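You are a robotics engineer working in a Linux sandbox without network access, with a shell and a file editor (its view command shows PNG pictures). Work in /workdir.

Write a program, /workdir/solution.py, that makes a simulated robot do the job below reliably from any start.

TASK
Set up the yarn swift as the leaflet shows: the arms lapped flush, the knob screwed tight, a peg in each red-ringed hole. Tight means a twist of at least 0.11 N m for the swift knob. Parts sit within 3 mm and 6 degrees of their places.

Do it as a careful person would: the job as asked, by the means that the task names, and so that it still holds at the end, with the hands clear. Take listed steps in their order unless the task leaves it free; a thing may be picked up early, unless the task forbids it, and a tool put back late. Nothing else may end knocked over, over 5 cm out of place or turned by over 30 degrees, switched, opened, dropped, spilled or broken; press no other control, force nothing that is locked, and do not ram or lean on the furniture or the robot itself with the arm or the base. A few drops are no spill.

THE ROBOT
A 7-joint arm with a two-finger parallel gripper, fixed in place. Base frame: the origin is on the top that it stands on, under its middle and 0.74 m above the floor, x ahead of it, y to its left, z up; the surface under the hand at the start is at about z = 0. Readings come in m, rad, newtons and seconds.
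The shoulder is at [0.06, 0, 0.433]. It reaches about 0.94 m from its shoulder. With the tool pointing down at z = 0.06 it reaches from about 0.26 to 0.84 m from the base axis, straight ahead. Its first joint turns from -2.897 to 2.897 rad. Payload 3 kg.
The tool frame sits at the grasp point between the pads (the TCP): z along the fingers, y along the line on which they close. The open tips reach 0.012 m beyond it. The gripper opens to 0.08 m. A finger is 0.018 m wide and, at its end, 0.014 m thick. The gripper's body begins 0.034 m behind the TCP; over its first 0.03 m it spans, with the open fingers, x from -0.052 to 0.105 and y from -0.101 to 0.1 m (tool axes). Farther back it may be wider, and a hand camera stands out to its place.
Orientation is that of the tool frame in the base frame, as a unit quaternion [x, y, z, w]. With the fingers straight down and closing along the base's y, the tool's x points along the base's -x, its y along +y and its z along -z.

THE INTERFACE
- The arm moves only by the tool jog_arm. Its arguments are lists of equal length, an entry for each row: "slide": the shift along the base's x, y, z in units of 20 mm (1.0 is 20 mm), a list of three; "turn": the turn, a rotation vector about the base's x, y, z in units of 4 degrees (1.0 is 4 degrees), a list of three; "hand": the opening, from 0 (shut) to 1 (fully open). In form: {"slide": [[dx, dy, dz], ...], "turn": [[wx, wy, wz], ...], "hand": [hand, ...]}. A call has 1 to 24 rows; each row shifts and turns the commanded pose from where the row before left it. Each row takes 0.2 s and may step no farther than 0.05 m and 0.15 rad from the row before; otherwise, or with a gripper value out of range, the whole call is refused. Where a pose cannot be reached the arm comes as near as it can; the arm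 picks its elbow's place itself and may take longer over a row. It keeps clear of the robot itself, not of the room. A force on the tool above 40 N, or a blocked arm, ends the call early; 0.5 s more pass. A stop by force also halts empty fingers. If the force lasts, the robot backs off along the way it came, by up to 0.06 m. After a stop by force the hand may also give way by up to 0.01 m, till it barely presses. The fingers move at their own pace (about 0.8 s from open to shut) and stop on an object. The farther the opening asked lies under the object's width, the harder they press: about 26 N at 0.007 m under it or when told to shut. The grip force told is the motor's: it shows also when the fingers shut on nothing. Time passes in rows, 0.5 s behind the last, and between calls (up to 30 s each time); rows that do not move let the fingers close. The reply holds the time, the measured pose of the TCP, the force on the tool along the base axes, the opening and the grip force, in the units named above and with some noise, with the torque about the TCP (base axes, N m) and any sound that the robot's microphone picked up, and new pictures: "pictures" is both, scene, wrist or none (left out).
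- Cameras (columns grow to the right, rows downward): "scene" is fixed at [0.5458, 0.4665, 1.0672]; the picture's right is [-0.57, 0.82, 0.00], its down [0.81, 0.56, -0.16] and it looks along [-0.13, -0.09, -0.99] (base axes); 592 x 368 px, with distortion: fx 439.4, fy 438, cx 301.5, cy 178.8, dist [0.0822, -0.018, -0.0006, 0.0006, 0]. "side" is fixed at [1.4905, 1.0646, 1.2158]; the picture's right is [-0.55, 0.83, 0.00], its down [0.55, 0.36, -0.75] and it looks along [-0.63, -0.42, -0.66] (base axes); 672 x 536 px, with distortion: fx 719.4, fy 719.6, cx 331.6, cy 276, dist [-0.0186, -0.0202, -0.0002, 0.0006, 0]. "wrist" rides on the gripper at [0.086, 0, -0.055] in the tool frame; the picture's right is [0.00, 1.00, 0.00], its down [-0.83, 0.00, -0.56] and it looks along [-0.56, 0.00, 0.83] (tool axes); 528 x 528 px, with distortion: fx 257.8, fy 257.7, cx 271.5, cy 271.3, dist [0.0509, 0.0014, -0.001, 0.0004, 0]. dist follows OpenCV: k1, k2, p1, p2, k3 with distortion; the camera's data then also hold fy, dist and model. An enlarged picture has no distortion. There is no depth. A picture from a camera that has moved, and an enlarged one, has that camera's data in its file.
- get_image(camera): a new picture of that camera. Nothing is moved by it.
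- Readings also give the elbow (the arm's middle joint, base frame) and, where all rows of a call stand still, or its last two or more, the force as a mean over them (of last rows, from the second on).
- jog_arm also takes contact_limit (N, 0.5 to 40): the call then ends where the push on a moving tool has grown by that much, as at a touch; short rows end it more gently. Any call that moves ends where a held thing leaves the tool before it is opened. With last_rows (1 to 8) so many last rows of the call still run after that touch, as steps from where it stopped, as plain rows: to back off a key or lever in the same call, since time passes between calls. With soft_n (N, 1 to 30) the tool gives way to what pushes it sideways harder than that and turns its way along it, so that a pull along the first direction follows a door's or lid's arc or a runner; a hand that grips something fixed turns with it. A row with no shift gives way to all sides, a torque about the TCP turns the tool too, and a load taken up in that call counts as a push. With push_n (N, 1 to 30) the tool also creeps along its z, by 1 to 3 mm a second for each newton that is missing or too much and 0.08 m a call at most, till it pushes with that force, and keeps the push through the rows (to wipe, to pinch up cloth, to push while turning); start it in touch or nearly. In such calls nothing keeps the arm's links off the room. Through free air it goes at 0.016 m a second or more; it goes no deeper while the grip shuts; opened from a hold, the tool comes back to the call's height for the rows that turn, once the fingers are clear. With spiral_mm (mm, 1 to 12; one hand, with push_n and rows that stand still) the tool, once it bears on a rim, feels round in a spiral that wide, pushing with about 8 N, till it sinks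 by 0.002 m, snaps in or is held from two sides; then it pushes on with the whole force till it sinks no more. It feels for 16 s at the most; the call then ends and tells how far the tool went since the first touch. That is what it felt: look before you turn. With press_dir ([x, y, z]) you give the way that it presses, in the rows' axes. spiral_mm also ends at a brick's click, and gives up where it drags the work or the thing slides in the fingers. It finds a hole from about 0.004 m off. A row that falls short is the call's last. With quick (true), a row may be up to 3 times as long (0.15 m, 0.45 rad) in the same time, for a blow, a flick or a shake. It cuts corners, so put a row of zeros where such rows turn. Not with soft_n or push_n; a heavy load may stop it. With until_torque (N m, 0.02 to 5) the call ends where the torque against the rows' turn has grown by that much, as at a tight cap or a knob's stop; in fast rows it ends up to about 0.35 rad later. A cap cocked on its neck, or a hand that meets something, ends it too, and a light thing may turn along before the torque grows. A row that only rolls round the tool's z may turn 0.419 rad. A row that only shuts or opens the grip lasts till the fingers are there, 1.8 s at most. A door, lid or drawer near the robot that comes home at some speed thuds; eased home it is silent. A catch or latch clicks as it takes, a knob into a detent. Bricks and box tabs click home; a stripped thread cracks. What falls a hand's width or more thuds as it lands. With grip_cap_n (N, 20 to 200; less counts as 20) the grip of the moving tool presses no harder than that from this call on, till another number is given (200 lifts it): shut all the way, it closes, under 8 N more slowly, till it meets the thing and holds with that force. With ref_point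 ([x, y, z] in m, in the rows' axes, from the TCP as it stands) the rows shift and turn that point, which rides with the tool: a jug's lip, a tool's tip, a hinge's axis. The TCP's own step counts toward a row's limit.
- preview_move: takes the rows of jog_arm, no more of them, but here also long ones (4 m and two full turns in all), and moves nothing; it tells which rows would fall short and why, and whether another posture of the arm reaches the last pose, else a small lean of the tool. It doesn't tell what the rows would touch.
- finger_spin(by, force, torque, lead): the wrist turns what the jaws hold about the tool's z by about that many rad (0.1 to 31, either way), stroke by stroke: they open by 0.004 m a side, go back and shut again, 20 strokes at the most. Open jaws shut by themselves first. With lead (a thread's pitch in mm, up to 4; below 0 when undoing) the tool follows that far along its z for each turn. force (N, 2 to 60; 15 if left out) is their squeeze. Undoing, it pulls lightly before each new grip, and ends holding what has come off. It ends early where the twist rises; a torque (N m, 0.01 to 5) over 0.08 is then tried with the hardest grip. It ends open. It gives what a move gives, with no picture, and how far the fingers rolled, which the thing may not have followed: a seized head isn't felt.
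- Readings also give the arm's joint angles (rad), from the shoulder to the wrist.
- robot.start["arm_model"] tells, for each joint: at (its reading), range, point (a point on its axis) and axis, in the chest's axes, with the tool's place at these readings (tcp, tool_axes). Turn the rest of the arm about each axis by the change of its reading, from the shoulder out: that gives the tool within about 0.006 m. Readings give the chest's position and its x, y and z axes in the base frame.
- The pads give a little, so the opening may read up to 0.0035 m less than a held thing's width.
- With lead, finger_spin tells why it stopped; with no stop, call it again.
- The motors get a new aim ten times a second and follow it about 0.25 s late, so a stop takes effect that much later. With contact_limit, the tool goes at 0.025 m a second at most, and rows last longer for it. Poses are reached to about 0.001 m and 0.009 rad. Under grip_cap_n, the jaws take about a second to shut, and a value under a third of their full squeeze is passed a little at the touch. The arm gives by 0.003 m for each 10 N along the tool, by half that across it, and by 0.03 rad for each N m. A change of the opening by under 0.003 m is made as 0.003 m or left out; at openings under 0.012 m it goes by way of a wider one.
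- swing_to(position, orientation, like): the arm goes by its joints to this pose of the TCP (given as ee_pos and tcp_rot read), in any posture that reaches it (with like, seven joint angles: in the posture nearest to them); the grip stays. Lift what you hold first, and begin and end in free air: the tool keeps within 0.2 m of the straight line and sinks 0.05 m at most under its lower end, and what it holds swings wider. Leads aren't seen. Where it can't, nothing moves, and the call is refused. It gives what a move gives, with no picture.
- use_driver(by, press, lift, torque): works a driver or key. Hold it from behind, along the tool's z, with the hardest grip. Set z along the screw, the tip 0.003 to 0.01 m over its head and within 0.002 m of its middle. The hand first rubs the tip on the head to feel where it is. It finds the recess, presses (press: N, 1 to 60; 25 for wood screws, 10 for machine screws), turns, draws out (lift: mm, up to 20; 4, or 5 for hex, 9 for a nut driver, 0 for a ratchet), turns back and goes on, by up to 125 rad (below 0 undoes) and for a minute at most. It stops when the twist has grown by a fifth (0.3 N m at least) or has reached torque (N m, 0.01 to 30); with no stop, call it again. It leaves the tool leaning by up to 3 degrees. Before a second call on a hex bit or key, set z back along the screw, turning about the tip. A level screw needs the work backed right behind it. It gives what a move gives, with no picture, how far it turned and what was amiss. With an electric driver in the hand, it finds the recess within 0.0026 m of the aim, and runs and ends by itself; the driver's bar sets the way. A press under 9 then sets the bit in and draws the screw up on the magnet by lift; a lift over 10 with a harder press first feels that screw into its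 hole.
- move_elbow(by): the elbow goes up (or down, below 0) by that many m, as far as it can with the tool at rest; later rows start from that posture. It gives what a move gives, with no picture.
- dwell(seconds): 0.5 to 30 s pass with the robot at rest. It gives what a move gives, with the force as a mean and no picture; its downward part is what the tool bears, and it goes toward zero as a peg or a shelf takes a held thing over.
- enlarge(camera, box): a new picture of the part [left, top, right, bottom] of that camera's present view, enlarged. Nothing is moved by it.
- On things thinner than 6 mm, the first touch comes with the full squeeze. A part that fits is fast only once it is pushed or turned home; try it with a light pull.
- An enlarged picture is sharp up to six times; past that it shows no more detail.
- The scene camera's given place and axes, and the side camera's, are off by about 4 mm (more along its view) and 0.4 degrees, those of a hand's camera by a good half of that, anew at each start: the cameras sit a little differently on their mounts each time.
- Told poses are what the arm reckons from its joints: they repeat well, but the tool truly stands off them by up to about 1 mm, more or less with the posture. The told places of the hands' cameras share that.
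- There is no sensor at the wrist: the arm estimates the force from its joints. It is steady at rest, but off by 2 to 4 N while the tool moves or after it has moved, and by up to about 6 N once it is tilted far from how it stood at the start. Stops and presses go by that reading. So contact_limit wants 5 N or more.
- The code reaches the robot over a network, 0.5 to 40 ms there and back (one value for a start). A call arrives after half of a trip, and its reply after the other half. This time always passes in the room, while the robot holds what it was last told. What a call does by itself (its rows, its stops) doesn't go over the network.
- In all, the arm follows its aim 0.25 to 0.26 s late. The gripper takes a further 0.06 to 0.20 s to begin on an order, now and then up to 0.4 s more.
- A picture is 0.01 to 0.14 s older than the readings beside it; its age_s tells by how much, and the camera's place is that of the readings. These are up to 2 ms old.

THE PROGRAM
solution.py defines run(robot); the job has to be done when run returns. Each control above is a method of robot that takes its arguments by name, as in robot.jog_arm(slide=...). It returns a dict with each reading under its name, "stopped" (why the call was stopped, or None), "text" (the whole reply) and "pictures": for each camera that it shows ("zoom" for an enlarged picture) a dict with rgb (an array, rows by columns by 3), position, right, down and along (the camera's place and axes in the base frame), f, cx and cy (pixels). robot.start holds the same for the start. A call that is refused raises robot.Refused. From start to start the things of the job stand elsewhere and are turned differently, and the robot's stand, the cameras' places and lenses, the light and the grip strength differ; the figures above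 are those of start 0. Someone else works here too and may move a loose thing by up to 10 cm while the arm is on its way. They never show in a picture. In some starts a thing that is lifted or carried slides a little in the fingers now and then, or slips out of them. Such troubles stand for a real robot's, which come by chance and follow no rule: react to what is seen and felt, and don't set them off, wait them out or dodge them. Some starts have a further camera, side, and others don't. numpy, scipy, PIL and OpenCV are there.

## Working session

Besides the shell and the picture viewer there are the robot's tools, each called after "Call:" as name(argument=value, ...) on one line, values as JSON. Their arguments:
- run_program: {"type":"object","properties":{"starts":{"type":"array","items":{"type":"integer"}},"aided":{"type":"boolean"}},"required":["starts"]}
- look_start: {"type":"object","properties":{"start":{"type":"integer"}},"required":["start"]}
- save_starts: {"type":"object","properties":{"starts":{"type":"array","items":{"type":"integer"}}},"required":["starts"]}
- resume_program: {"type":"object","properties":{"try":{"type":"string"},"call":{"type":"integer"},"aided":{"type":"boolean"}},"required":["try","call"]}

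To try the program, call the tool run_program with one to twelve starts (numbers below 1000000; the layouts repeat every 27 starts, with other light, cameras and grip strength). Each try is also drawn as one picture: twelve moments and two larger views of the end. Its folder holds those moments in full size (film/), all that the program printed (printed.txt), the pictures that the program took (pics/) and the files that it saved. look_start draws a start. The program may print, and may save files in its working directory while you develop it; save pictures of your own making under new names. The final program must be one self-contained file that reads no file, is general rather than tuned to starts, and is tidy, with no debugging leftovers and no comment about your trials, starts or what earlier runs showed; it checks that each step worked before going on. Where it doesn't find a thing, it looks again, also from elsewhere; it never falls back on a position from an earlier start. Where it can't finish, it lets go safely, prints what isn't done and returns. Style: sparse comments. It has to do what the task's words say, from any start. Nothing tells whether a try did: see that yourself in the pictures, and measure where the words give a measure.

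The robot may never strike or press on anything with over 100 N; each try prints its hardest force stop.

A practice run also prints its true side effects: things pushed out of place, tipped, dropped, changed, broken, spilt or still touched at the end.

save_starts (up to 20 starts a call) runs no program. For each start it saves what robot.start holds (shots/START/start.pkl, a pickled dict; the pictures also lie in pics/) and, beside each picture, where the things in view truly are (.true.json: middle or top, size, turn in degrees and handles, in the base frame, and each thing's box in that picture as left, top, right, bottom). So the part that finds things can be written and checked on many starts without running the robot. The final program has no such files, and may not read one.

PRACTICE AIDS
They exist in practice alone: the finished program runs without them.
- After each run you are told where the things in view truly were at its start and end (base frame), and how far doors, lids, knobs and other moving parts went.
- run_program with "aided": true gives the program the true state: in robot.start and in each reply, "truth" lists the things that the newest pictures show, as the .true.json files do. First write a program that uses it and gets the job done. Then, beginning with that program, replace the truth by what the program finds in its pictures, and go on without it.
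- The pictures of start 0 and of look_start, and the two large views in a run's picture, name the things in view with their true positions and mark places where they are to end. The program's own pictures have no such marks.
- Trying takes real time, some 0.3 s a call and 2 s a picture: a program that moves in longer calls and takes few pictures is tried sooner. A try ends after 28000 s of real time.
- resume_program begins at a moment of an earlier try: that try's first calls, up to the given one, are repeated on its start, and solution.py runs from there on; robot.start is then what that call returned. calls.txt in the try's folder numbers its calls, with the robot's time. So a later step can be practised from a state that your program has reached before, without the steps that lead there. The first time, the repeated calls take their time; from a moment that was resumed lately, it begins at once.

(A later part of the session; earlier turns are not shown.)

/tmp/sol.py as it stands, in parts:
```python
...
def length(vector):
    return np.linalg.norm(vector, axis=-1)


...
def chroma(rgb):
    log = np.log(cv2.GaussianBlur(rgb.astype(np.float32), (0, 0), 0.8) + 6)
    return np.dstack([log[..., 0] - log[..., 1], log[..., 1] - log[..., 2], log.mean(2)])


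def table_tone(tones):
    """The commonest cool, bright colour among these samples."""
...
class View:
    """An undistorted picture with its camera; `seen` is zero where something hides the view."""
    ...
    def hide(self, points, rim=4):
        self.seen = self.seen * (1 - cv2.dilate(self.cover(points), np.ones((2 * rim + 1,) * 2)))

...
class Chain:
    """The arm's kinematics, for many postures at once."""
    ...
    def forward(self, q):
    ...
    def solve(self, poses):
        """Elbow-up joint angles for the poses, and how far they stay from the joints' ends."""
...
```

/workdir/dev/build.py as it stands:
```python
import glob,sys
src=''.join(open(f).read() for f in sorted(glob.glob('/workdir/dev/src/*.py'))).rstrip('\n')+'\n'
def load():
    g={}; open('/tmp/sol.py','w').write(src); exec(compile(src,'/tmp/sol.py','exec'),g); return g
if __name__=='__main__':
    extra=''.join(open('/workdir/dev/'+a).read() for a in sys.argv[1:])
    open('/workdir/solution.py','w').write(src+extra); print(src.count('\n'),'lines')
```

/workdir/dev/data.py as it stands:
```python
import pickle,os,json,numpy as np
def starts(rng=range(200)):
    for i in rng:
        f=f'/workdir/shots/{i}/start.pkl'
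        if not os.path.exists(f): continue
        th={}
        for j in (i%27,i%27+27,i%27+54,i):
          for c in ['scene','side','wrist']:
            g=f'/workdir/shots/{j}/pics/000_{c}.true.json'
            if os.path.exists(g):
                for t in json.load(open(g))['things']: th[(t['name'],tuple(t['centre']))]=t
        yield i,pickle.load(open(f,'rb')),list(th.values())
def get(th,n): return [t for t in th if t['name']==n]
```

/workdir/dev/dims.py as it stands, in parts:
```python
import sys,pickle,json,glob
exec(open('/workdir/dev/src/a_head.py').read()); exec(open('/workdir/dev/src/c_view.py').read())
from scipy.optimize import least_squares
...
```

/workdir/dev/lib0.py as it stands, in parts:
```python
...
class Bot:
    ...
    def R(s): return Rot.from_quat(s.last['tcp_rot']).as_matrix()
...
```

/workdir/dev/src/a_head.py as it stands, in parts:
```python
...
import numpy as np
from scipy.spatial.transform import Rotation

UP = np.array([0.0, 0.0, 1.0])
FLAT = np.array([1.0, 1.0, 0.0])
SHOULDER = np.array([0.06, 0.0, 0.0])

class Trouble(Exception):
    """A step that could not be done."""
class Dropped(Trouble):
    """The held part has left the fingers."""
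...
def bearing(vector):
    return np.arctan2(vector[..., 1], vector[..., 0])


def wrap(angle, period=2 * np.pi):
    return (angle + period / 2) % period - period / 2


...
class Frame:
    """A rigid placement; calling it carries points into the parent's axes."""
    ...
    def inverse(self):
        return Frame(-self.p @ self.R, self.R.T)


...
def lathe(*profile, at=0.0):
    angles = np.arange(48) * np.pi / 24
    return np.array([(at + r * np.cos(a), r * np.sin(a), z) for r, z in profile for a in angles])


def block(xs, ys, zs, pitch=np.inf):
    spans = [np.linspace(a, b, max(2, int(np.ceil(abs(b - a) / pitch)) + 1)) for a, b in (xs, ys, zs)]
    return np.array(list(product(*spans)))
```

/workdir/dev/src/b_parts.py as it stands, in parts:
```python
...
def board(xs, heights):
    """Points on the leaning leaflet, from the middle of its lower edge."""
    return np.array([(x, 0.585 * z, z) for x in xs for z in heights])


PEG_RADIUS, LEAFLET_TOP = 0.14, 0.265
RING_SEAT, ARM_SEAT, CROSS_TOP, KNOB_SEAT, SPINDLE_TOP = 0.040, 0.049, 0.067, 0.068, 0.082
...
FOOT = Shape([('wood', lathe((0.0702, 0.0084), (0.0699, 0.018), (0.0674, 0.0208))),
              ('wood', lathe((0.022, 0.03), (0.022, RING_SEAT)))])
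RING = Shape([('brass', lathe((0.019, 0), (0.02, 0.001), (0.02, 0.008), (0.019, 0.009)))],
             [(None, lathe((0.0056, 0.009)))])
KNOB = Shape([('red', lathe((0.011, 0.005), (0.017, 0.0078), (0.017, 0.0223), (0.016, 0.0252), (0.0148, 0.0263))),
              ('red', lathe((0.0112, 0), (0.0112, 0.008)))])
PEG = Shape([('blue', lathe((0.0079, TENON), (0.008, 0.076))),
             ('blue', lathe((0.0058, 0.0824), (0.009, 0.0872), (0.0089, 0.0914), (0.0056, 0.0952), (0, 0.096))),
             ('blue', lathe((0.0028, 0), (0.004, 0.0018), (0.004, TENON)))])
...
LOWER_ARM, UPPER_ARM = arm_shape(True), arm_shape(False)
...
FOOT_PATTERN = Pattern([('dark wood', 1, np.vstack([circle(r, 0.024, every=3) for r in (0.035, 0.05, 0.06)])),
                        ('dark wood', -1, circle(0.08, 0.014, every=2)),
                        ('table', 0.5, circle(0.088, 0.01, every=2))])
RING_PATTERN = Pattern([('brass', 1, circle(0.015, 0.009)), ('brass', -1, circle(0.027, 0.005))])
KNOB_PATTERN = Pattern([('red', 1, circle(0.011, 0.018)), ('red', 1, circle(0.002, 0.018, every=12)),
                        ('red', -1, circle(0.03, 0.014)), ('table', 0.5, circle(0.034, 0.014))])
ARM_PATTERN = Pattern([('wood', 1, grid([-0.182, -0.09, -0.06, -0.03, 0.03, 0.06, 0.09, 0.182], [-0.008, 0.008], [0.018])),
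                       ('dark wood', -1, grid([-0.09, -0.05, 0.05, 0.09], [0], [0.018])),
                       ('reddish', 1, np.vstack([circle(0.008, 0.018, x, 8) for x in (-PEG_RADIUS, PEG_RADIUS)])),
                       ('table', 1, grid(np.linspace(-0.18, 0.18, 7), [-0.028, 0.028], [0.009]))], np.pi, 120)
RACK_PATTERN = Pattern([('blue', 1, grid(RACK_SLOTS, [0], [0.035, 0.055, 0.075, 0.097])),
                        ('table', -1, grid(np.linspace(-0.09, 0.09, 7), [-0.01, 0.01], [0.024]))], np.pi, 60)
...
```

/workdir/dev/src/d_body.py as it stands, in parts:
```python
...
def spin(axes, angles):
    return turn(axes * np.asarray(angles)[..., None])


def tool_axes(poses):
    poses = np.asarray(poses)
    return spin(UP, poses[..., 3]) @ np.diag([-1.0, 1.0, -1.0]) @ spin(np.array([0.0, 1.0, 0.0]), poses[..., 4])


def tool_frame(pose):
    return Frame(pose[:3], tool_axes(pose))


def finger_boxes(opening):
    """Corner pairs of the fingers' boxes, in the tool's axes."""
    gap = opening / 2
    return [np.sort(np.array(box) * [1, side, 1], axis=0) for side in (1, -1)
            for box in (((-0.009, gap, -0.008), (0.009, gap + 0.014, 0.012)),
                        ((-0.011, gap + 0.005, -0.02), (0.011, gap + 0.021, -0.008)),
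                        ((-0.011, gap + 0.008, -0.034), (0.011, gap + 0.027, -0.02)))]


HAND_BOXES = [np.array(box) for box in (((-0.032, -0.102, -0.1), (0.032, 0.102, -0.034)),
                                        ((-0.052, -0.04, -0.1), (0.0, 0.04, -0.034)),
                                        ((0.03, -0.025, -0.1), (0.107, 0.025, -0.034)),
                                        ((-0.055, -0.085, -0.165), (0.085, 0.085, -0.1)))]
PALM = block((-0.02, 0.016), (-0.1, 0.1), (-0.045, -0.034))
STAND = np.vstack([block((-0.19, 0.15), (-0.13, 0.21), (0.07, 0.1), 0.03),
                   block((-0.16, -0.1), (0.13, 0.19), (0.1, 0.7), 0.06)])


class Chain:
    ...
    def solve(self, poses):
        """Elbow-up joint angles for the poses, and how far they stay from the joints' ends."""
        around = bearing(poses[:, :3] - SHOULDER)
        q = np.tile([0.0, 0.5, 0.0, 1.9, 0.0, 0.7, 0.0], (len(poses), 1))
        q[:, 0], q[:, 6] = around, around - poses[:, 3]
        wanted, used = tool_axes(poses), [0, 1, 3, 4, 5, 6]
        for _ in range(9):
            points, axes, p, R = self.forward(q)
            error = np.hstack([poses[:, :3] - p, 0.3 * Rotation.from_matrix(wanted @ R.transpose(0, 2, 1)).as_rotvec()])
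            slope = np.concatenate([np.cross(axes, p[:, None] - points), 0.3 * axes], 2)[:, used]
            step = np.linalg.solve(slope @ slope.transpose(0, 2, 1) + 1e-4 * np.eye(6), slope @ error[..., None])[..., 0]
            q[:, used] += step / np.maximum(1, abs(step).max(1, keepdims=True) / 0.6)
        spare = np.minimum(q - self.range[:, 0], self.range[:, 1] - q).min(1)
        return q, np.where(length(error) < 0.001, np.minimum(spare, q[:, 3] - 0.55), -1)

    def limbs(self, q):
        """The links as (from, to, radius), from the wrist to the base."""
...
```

```bash
cd /workdir/dev; cat > t6.py <<'E'
import build,time,sys; globals().update(build.load())
from data import *
np.set_printoptions(precision=3,suppress=True,linewidth=170)
i,s,th=next(starts()); ch=Chain(s)
for q4 in (3.037,2.95,2.9,2.8,.55,.7,.9):
    P=ch.forward(np.array([[0,.3,0,q4,0,.5,0]]))[0][0]; print(q4,length(P[4]-P[1]))
for z in (.014,.08,.12,.16,.2,.3,.42):
  for t in (0,-.3):
    r=np.arange(.15,.9,.005); P=np.array([[.06+x,0,z,np.pi,t] for x in r]); q,m=ch.solve(P); print(z,t,r[m>.02][[0,-1]],r[m>.15][[0,-1]])
E
python3 t6.py; grep -h -i "stop\|strokes\|rolled" ../runs/009_start0/printed.txt ../runs/007_start0/printed.txt ../runs/008_start0/printed.txt | grep -i "stroke\|twist" | cut -c1-400 | head; cat ../runs/012_start25/printed.txt | cut -c1-200 | head -20; head -5 ../runs/012_start25/calls.txt | cut -c1-200
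```

```text
3.037 0.21248683958080153
2.95 0.2408886045803726
2.9 0.25715619782918503
2.8 0.2894362295160681
0.55 0.7188915339116222
0.7 0.7146643796271283
0.9 0.7028397642718043
0.014 0 [0.245 0.77 ] [0.285 0.77 ]
0.014 -0.3 [0.15 0.71] [0.2  0.71]
0.08 0 [0.255 0.79 ] [0.305 0.785]
0.08 -0.3 [0.2   0.725] [0.255 0.725]
0.12 0 [0.28  0.795] [0.33 0.79]
0.12 -0.3 [0.225 0.735] [0.27 0.73]
0.16 0 [0.3 0.8] [0.345 0.795]
0.16 -0.3 [0.24  0.735] [0.28  0.735]
0.2 0 [0.31  0.805] [0.35 0.8 ]
0.2 -0.3 [0.245 0.74 ] [0.285 0.735]
0.3 0 [0.295 0.8  ] [0.34  0.795]
0.3 -0.3 [0.225 0.735] [0.27 0.73]
0.42 0 [0.195 0.78 ] [0.265 0.775]
0.42 -0.3 [0.15 0.71] [0.18  0.705]
    ['mean force: [0.42, -0.21, -0.89]', 'fingers rolled: 19.722', 'strokes: 7']
dict_keys(['stopped', 'text', 't', 'ee_pos', 'tcp_rot', 'wrist_force', 'mean force', 'torque', 'opening', 'finger_force', 'joint angles', 'elbow', 'chest position', 'chest axes', 'fingers rolled', 'strokes', 'truth', 'pictures'])
    ['mean force: [0.67, -0.78, -0.09]', 'fingers rolled: 15.708', 'strokes: 6']
dict_keys(['stopped', 'text', 't', 'ee_pos', 'tcp_rot', 'wrist_force', 'mean force', 'torque', 'opening', 'finger_force', 'joint angles', 'elbow', 'chest position', 'chest axes', 'fingers rolled', 'strokes', 'truth', 'pictures'])
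spin t 269.2 p [0.2712, 0.4198, 0.0863] q [-0.202, 0.979, -0.001, -0.003] F [-0.1, -0.8, -1.5] T [0.09, 0.01, -0.08] op 0.0507 0.0 stop the twist at the wrist rose to the torque asked for
    ['mean force: [0.09, -0.77, -1.57]', 'fingers rolled: 1.955', 'strokes: 3', 'stopped: the twist at the wrist rose to the torque asked for']
dict_keys(['stopped', 'text', 't', 'ee_pos', 'tcp_rot', 'wrist_force', 'mean force', 'torque', 'opening', 'finger_force', 'joint angles', 'elbow', 'chest position', 'chest axes', 'fingers rolled', 'strokes', 'truth', 'pictures'])
spin t 281.2 p [0.2714, 0.4199, 0.0864] q [-0.204, 0.979, -0.001, -0.003] F [0.3, -0.8, -0.7] T [0.06, 0.07, -0.07] op 0.0507 0.0 stop the twist at the wrist rose to the torque asked for
    ['mean force: [0.34, -0.89, -0.66]', 'fingers rolled: 0.0', 'strokes: 2', 'stopped: the twist at the wrist rose to the torque asked for']
spin t 293.6 p [0.2716, 0.4201, 0.0862] q [-0.185, 0.983, 0.0, -0.001] F [0.5, -0.7, -0.8] T [0.01, 0.08, -0.04] op 0.05 0.0 stop the twist at the wrist rose to the torque asked for
out [0.3243 0.1965 0.2003] [0.637, -0.077, 0.002, 2.944, -0.002, 0.274, -1.716] [0.106, 0.0349, 0.754] [-0.26, -0.41, 0.09] ["joints allow a turn about the tool's z of: [3.84, -1.92]"]
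in [0.276  0.1607 0.1346] [0.621, 0.192, 0.264, 2.997, 0.894, -0.065, -2.368] [0.1599, 0.098, 0.7279] [1.95, -0.65, 1.15] ["joints allow a turn about the tool's z of: [4.712, -1.396]"]
over [0.2291 0.1261 0.1254] [-0.267, 0.616, 1.098, 3.033, 1.257, -0.572, -2.812] [0.2848, 0.0151, 0.6689] [1.28, 0.95, 1.65] ["joints allow a turn about the tool's z of: [0.0, 0.0]"]
at [0.2295 0.1264 0.078 ] [0.093, 0.667, 0.634, 3.035, 0.737, -0.576, -2.386] [0.3021, 0.072, 0.6399] [0.91, 0.08, -0.77] ["joints allow a turn about the tool's z of: [1.396, -1.222]"]
up [0.2285 0.1252 0.1008] [-0.105, 0.642, 0.881, 3.033, 1.03, -0.565, -2.632] [0.297, 0.039, 0.655] [-0.79, 0.05, 0.16] ["joints allow a turn about the tool's z of: [0.0, 0.0]"]
[(' arm', [0.653, -0.276, 0.009], -113.0, 0), (' arm', [0.769, -0.375, 0.009], -127.0, 180), (' peg', [0.324, 0.03, 0.057], 135.0, 0), (' peg', [0.292, 0.062, 0.057], 135.0, 0), (' peg', [0.26, 0.094,
away [0.2936 0.1749 0.176 ] [-0.323, 0.548, 1.19, 2.646, 2.03, -0.574, -3.643] [0.2651, 0.0122, 0.6871] None ['out of reach, approached as far as the arm can: row 4 (row 4: joint 6, 7 at its end (1 is
far [ 0.4457 -0.0945  0.1977] [-0.518, 0.452, 0.353, 2.152, 2.859, -0.571, -3.63] [0.2552, -0.0779, 0.6828] None ['out of reach, approached as far as the arm can: row 1 (row 1: joint 5, 6, 7 at its en
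elbow [ 0.4458 -0.0944  0.1978] [-0.518, 0.452, 0.353, 2.152, 2.859, -0.571, -3.63] [0.2552, -0.0779, 0.6828] None ['out of reach, approached as far as the arm can: row 1']
1 4.8 s jog_arm
2 5.9 s jog_arm
3 8.0 s jog_arm
4 9.9 s jog_arm
5 11.6 s jog_arm
```

```bash
cd /workdir/dev; python3 - <<'E'
import re
p='src/d_body.py'; s=open(p).read()
s=s.replace('''                   block((-0.16, -0.1), (0.13, 0.19), (0.1, 0.7), 0.06)])
''','''                   block((-0.16, -0.1), (0.13, 0.19), (0.1, 0.7), 0.06),
                   lathe((0.09, 0.13), (0.085, 0.16), (0.075, 0.19), (0.065, 0.22), at=SHOULDER[0])[::3]])
BALL = Rotation.random(80, 0).apply(UP)
''')
s=s.replace('''def finger_boxes(opening):''','''def azimuth(poses):
    return bearing(poses[..., :3] - SHOULDER)


def poses_of(points, yaws, tilts):
    """Poses with each yaw counted the way that the wrist can turn."""
    poses = np.zeros(np.shape(yaws) + (5,))
    poses[..., :3], poses[..., 4] = points, tilts
    poses[..., 3] = azimuth(poses) + np.pi / 4 + wrap(yaws - azimuth(poses) - np.pi / 4)
    return poses


def raised(poses, height):
    return poses + np.r_[UP * height, 0, 0]


def within_reach(poses):
    """The poses, moved in or out so far that the elbow is neither folded nor stretched."""
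    poses = np.array(poses)
    along, outward = tool_axes(poses)[..., 2], spin(UP, azimuth(poses))[..., 0]
    flange = poses[..., :3] - 0.207 * along - SHOULDER
    aside = flange - along * (flange * along).sum(-1, keepdims=True)
    wrist = flange - 0.088 * aside / length(aside)[..., None]
    radius = length(wrist * FLAT)
    least, most = (np.sqrt(np.maximum(span ** 2 - wrist[..., 2] ** 2, 0.14 ** 2)) for span in (0.245, 0.712))
    poses[..., :3] += outward * (np.clip(radius, least, most) - radius)[..., None]
    return poses


def glide(start, goal):
    """Poses along a straight way, or round the base where that would pass too near it."""
    swing = azimuth(goal) - azimuth(start)
    count = 2 + int(max(length(goal[:3] - start[:3]) / 0.02, abs(goal[3] - start[3]) / 0.12, abs(swing) / 0.05))
    share = np.linspace(0, 1, count)
    poses = np.linspace(start, goal, count)
    if abs(swing) > 1.8:
        radii = np.linspace(*(length((pose[:3] - SHOULDER) * FLAT) for pose in (start, goal)), count)
        poses[:, :2] = (SHOULDER + radii[:, None] * spin(UP, azimuth(start) + share * swing)[..., 0])[:, :2]
    poses[:, 3] += azimuth(poses) - azimuth(start) - share * swing
    poses[1:-1] = within_reach(poses)[1:-1]
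    return poses


def finger_boxes(opening):''')
s=s.replace("around = bearing(poses[:, :3] - SHOULDER)","around = azimuth(poses)")
open(p,'w').write(s)
p='src/a_head.py'; s=open(p).read()
s=s.replace("SHOULDER = np.array([0.06, 0.0, 0.0])","SHOULDER = np.array([0.06, 0.0, 0.433])")
open(p,'w').write(s)
E
cat > src/e_hand.py <<'E'


def camera_of(picture):
    axes = np.transpose([picture['right'], picture['down'], picture['along']])
    return Frame(picture['position'], Rotation.from_matrix(axes).as_matrix())


class Hand:
    """Moves the arm and the gripper, and takes the pictures."""

    def __init__(self, robot):
        self.robot, self.state, self.chain = robot, robot.start, Chain(robot.start)
        self.asked, self.width = min(self.opening, 0.08), 0.0
        self.lens = robot.start['pictures']['wrist']
        self.tool = Frame(robot.start['ee_pos'], self.chain.tool.R)
        self.mount = self.tool.inverse() @ camera_of(self.lens)
        self.wrist_shift, self.scene_shift, self.tone = Frame(), np.zeros(3), None

    @property
    def opening(self):
        return self.state['opening']

    @property
    def pose(self):
        axes = Rotation.from_quat(self.state['tcp_rot']).as_matrix()
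        point = np.array(self.state['ee_pos'])
        rough = azimuth(point) - self.state['joint angles'][6]
        return np.r_[point, rough + wrap(bearing(axes[:, 1]) - np.pi / 2 - rough), np.arcsin(axes[2, 0])]

    def jog(self, poses, **options):
        """One row to each pose. Returns whether a touch ended the call."""
        points = np.vstack([self.state['ee_pos'], poses[:, :3]])
        axes = Rotation.concatenate([Rotation.from_quat(self.state['tcp_rot']), Rotation.from_matrix(tool_axes(poses))])
        self.state = self.robot.jog_arm(slide=(np.diff(points, axis=0) / 0.02).tolist(),
                                        turn=((axes[1:] * axes[:-1].inv()).as_rotvec(degrees=True) / 4).tolist(),
                                        hand=[self.asked / 0.08] * len(poses), **options)
        stopped = self.state['stopped']
        if self.width and self.opening < self.width - 0.004:
            self.width = 0.0
            raise Dropped('the part slipped out of the fingers')
        if stopped and 'contact_limit' not in options:
            raise Trouble(f'the arm was stopped: {stopped}')
        return bool(stopped)

    def follow(self, *legs, step=0.03, **options):
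        """Go along the legs, each a list of poses. Returns whether a touch ended the move."""
        rows = [self.pose]
        for leg in legs:
            leg = np.vstack([rows[-1], leg])
            moves = np.diff(leg, axis=0)
            clock = np.r_[0, np.cumsum(np.maximum(length(moves[:, :3]) / step, length(moves[:, 3:]) / 0.12))]
            ticks = np.linspace(0, clock[-1], int(clock[-1]) + 2)[1:]
            rows += [*np.column_stack([np.interp(ticks, clock, column) for column in leg.T]), leg[-1]]
        rows = np.array(rows[1:] + rows[-1:])
        for first in range(0, len(rows), 24):
            if first and length(self.pose[:3] - rows[first - 1, :3]) > 0.015:
                raise Trouble('the arm could not follow its way')
            if self.jog(rows[first:first + 24], **options):
                return True
        return False

    def move(self, goal, step=0.03, within=0.002):
        for _ in range(3):
            self.follow([goal], step=step)
            if length((self.pose - goal) * [1, 1, 1, 0.1, 0.1]) < within:
                return
        if length(self.pose[:3] - goal[:3]) > 0.003:
            raise Trouble('a pose is out of reach')

    def feel(self, goal, force):
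        """Creep toward the goal. Returns whether something stopped the hand before it."""
        return self.follow([goal], step=0.004, contact_limit=force)

    def grip(self, opening):
        self.asked, self.width = opening, 0.0
        for _ in range(2):
            self.jog(np.tile(self.pose, (3, 1)))

    def wrist_view(self, picture):
        self.tool = Frame(self.state['ee_pos'], camera_of(picture).R @ self.mount.R.T)
        if self.tone is None:
            self.tone = table_tone(chroma(picture['rgb']).reshape(-1, 3))
        view = View(picture, self.tool @ self.mount @ self.wrist_shift, self.tone)
        for body in [PALM] + [block(*box.T) for box in finger_boxes(self.opening)]:
            view.hide(self.tool(body))
        return view

    def look(self):
        return self.wrist_view(self.robot.get_image(camera='wrist')['pictures']['wrist'])

    def zoom(self, point, radius):
        """An enlarged wrist picture of what lies within the radius of a point."""
        local = (tool_frame(self.pose) @ self.mount @ self.wrist_shift).inverse()(point)
        size, depth = len(self.lens['rgb']), max(local[2], 0.02)
        half = int(np.clip(self.lens['f'] * radius / depth, 44, size / 2 - 1))
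        middle = local[:2] / depth * self.lens['f'] + [self.lens['cx'], self.lens['cy']]
        x, y = np.clip(middle, half, size - half - 1).astype(int).tolist()
        reply = self.robot.enlarge(camera='wrist', box=[x - half, y - half, x + half, y + half])
        return self.wrist_view(reply['pictures']['zoom'])

    def hide_robot(self, view, joints):
        joints = np.array([joints])
        for start, end, radius in self.chain.limbs(joints):
            view.hide(np.vstack([start + BALL * (radius + 0.015), end + BALL * (radius + 0.015)]))
        tool = Frame(*(part[0] for part in self.chain.forward(joints)[2:]))
        for box in HAND_BOXES + finger_boxes(0.08):
            view.hide(tool(block(*box.T)))
        view.hide(STAND[STAND[:, 2] <= 0.1])

    def overview(self):
        picture = self.robot.get_image(camera='scene')['pictures']['scene']
        view = View(picture, Frame(self.scene_shift) @ camera_of(picture),
                    table_tone(chroma(picture['rgb']).reshape(-1, 3)))
        self.hide_robot(view, self.state['joint angles'])
        return view
E
grep -n "SHOULDER" src/*.py | cut -c1-150
```

```text
src/a_head.py:10:SHOULDER = np.array([0.06, 0.0, 0.433])
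src/d_body.py:19:    return bearing(poses[..., :3] - SHOULDER)
src/d_body.py:38:    flange = poses[..., :3] - 0.207 * along - SHOULDER
src/d_body.py:54:        radii = np.linspace(*(length((pose[:3] - SHOULDER) * FLAT) for pose in (start, goal)), count)
src/d_body.py:55:        poses[:, :2] = (SHOULDER + radii[:, None] * spin(UP, azimuth(start) + share * swing)[..., 0])[:, :2]
src/d_body.py:77:                   lathe((0.09, 0.13), (0.085, 0.16), (0.075, 0.19), (0.065, 0.22), at=SHOULDER[0])[::3]])
```

```bash
cd /workdir/dev; python3 - <<'E'
p='src/d_body.py'; s=open(p).read()
s=s.replace('''(0.1, 0.7), 0.06),
                   lathe((0.09, 0.13), (0.085, 0.16), (0.075, 0.19), (0.065, 0.22), at=SHOULDER[0])[::3]])
''','''(0.1, 0.7), 0.06)])
BASE = lathe((0.09, 0.13), (0.085, 0.16), (0.075, 0.19), (0.065, 0.22), at=SHOULDER[0])[::3]
''')
open(p,'w').write(s)
p='src/a_head.py'; s=open(p).read()
s=s.replace("from scipy.spatial.transform import Rotation","from scipy.spatial import cKDTree\nfrom scipy.spatial.transform import Rotation")
open(p,'w').write(s)
E
cat >> src/b_parts.py <<'E'


class Kind:
    """A part's looks and bulk; it is gripped across `width`, aiming at `middle`, from `height`."""

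    def __init__(self, shape, pattern, bulk, width=0.0, middle=0.0, height=0.0, offset=0.0, turns=24):
        self.shape, self.pattern, self.bulk = shape, pattern, bulk
        self.width, self.middle, self.height, self.offset, self.turns = width, middle, height, offset, turns


ARM_BULK = block((-0.19, 0.19), (-0.015, 0.015), (0, 0.018), 0.018)
PEG_BULK = lathe(*[(0.009, z) for z in (0.015, 0.035, 0.055, 0.075, 0.093)])[::6]
LEAFLET_BULK = np.vstack([board(np.linspace(-0.21, 0.21, 18), np.linspace(0, LEAFLET_TOP, 12)),
                          block((-0.21, 0.21), (0.193, 0.193), (0, 0.2), 0.05)])
ARMS, PEGS = ('lower arm', 'upper arm'), ('peg 1', 'peg 2', 'peg 3', 'peg 4')
KINDS = {
    'foot': Kind(FOOT, FOOT_PATTERN, lathe((0.07, 0.02), (0.046, 0.021), (0.022, RING_SEAT), (0.005, SPINDLE_TOP))[::2]),
    'rack': Kind(None, RACK_PATTERN, block((-0.1, 0.1), (-0.018, 0.018), (0.01, 0.024), 0.015)),
    'ring': Kind(RING, RING_PATTERN, lathe((0.02, 0), (0.02, 0.009))[::4], 0.04, 0.0045, 0.0137),
    'knob': Kind(KNOB, KNOB_PATTERN, lathe((0.011, 0), (0.017, 0.026))[::4], 0.034, 0.015, 0.02),
    'lower arm': Kind(LOWER_ARM, ARM_PATTERN, ARM_BULK, 0.03, 0.009, 0.0145, 0.033, 2),
    'upper arm': Kind(UPPER_ARM, ARM_PATTERN, ARM_BULK, 0.03, 0.009, 0.0145, 0.033, 2),
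    **dict.fromkeys(PEGS, Kind(PEG, None, PEG_BULK, 0.016, 0.069, 0.069)),
}
E
cat > src/f_bench.py <<'E'


# ---------------------------------------------------------------- planning

BLOCKED, HOVER, SPARE_OPENING = 1000.0, 0.085, 0.019
TILTS = (0.0, 0.15, -0.15, 0.3, -0.3, 0.45, -0.45, 0.6)


def crowding(gap):
    return 10 * np.exp(-gap / 0.007) + BLOCKED * (gap < 0.001)


def grasps(kind, frame, tilts=TILTS):
    yaws, tilts = np.meshgrid(bearing(frame.R[:, 0]) + np.arange(kind.turns) * 2 * np.pi / kind.turns, tilts)
    yaws, tilts = yaws.ravel(), tilts.ravel()
    middle = frame.p + UP * kind.middle + kind.offset * spin(UP, yaws)[..., 0]
    height = np.maximum(frame.p[2] + kind.height, 0.012 * np.cos(tilts) + 0.009 * abs(np.sin(tilts)) + 0.0015)
    along = tool_axes(poses_of(middle, yaws, tilts))[..., 2]
    return poses_of(middle + along * ((height - middle[:, 2]) / along[:, 2])[:, None], yaws, tilts)


def placings(kind, held, seat):
    """The poses that set the held part upright on its seat."""
    yaws = bearing(seat.R[:, 0]) + np.arange(kind.turns) * 2 * np.pi / kind.turns
    tilt = np.arctan2(held.R[0, 2], -held.R[2, 2])
    return poses_of(seat.p - tool_axes(poses_of(seat.p, yaws, tilt)) @ held.p, yaws, tilt)


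class Bench:
    """Where things are on the table, and how much room they leave the robot."""

    def __init__(self, chain):
        self.chain, self.at, self.fixtures = chain, {}, [(STAND, 0.005), (BASE, 0.0)]

    def obstacles(self, skip):
        return self.fixtures + [(frame(KINDS[name].bulk), 0.0) for name, frame in self.at.items() if name not in skip]

    def gap(self, points, skip=()):
        return np.min([cKDTree(cloud).query(points)[0] - margin for cloud, margin in self.obstacles(skip)], axis=0)

    def cost(self, poses, opening, skip=(), load=None):
        """For each pose, how near it comes to obstacles, the table and the joints' ends."""
        joints, spare = self.chain.solve(poses)
        total = 4 * np.exp(-np.maximum(spare, 0) / 0.1) + BLOCKED * (spare < 0.02)
        axes, limbs = tool_axes(poses), self.chain.limbs(joints)[:5]
        corners = np.vstack([block(*box.T) for box in HAND_BOXES])
        total += BLOCKED * (poses[:, 2] + (axes[:, 2] @ corners.T).min(1) < 0.002)
        boxes = HAND_BOXES + finger_boxes(opening)
        if load is not None:
            boxes.append(np.array([load.min(0), load.max(0)]))
        for cloud, margin in self.obstacles(skip):
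            gap = np.ones(len(poses))
            near = np.flatnonzero((cKDTree(cloud).query(poses[:, :3])[0] < 0.26) & (total < BLOCKED))
            local = np.float32((cloud - poses[near, None, :3]) @ axes[near])
            for box in np.float32(boxes):
                gap[near] = np.minimum(gap[near], length(local - np.clip(local, *box)).min(1))
            tall = cloud[cloud[:, 2] > 0.095]
            for start, end, radius in limbs if len(tall) and cloud is not BASE else ():
                span, offset = (end - start)[:, None], tall - start[:, None]
                share = np.clip((offset * span).sum(2) / (span ** 2).sum(2), 0, 1)
                gap = np.minimum(gap, length(offset - share[..., None] * span).min(1) - radius)
            total += crowding(np.maximum(gap - margin, -0.01))
        return total

    def approach_cost(self, poses, opening, skip=(), load=None, lift=0.03):
        """The cost of coming down to each pose from above."""
        stages = (poses, raised(poses, lift), within_reach(raised(poses, HOVER)))
        return self.cost(np.vstack(stages), opening, skip, load).reshape(3, -1).mean(0) * 3 + 12 * abs(poses[:, 4])

    def grasp_costs(self, name, tilts=TILTS):
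        kind = KINDS[name]
        return self.approach_cost(grasps(kind, self.at[name], tilts), kind.width + SPARE_OPENING, [name])

    def route(self, start, goal, opening, skip=(), load=None):
        """The legs of the way to the goal: up, across and down, no higher than needed."""
        routes = []
        for height in np.unique(np.maximum((0.0, 0.13, 0.17, 0.21, 0.26, 0.32, 0.4), max(start[2], goal[2]))):
            first, second = (within_reach(raised(pose, height - pose[2])) for pose in (start, goal))
            legs = [glide(start, first), glide(first, second), glide(second, goal)]
            costs = [self.cost(leg, opening, skip, load) for leg in legs]
            if costs[1].max() < BLOCKED:
                routes.append((sum(cost.sum() for cost in costs) + 40 * height, legs))
        if not routes:
            raise Trouble('there is no free way for the arm')
        return min(routes, key=lambda route: route[0])[1]
E
python3 - <<'E'
import sys; sys.path.insert(0,'/workdir/dev')
from data import *
for i,s,th in starts(range(35)):
    for t in get(th,'potted geranium')[:1]: print(i,t)
E
```

```text
1 {'name': 'potted geranium', 'centre': [0.113, 0.608, 0.11], 'size': [0.16, 0.16, 0.3], 'yaw': -45.0, 'tilt': 0, 'foot_top_z': [-0.04, 0.26]}
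2 {'name': 'potted geranium', 'centre': [0.028, -0.453, 0.11], 'size': [0.16, 0.16, 0.3], 'yaw': 45.0, 'tilt': 0, 'foot_top_z': [-0.04, 0.26]}
3 {'name': 'potted geranium', 'centre': [0.113, 0.537, 0.11], 'size': [0.16, 0.16, 0.3], 'yaw': -45.0, 'tilt': 0, 'foot_top_z': [-0.04, 0.26]}
12 {'name': 'potted geranium', 'centre': [0.113, 0.537, 0.11], 'size': [0.16, 0.16, 0.3], 'yaw': -45.0, 'tilt': 0, 'foot_top_z': [-0.04, 0.26]}
24 {'name': 'potted geranium', 'centre': [0.51, 0.35, 0.11], 'size': [0.16, 0.16, 0.3], 'yaw': -90.0, 'tilt': 0, 'foot_top_z': [-0.04, 0.26], 'box': [462, 137, 548, 283]}
26 {'name': 'potted geranium', 'centre': [-0.3, 0.46, 0.11], 'size': [0.16, 0.16, 0.3], 'yaw': 0.0, 'tilt': 0, 'foot_top_z': [-0.04, 0.26]}
28 {'name': 'potted geranium', 'centre': [0.113, 0.608, 0.11], 'size': [0.16, 0.16, 0.3], 'yaw': -45.0, 'tilt': 0, 'foot_top_z': [-0.04, 0.26]}
29 {'name': 'potted geranium', 'centre': [0.028, -0.453, 0.11], 'size': [0.16, 0.16, 0.3], 'yaw': 45.0, 'tilt': 0, 'foot_top_z': [-0.04, 0.26]}
30 {'name': 'potted geranium', 'centre': [0.113, 0.537, 0.11], 'size': [0.16, 0.16, 0.3], 'yaw': -45.0, 'tilt': 0, 'foot_top_z': [-0.04, 0.26]}
```

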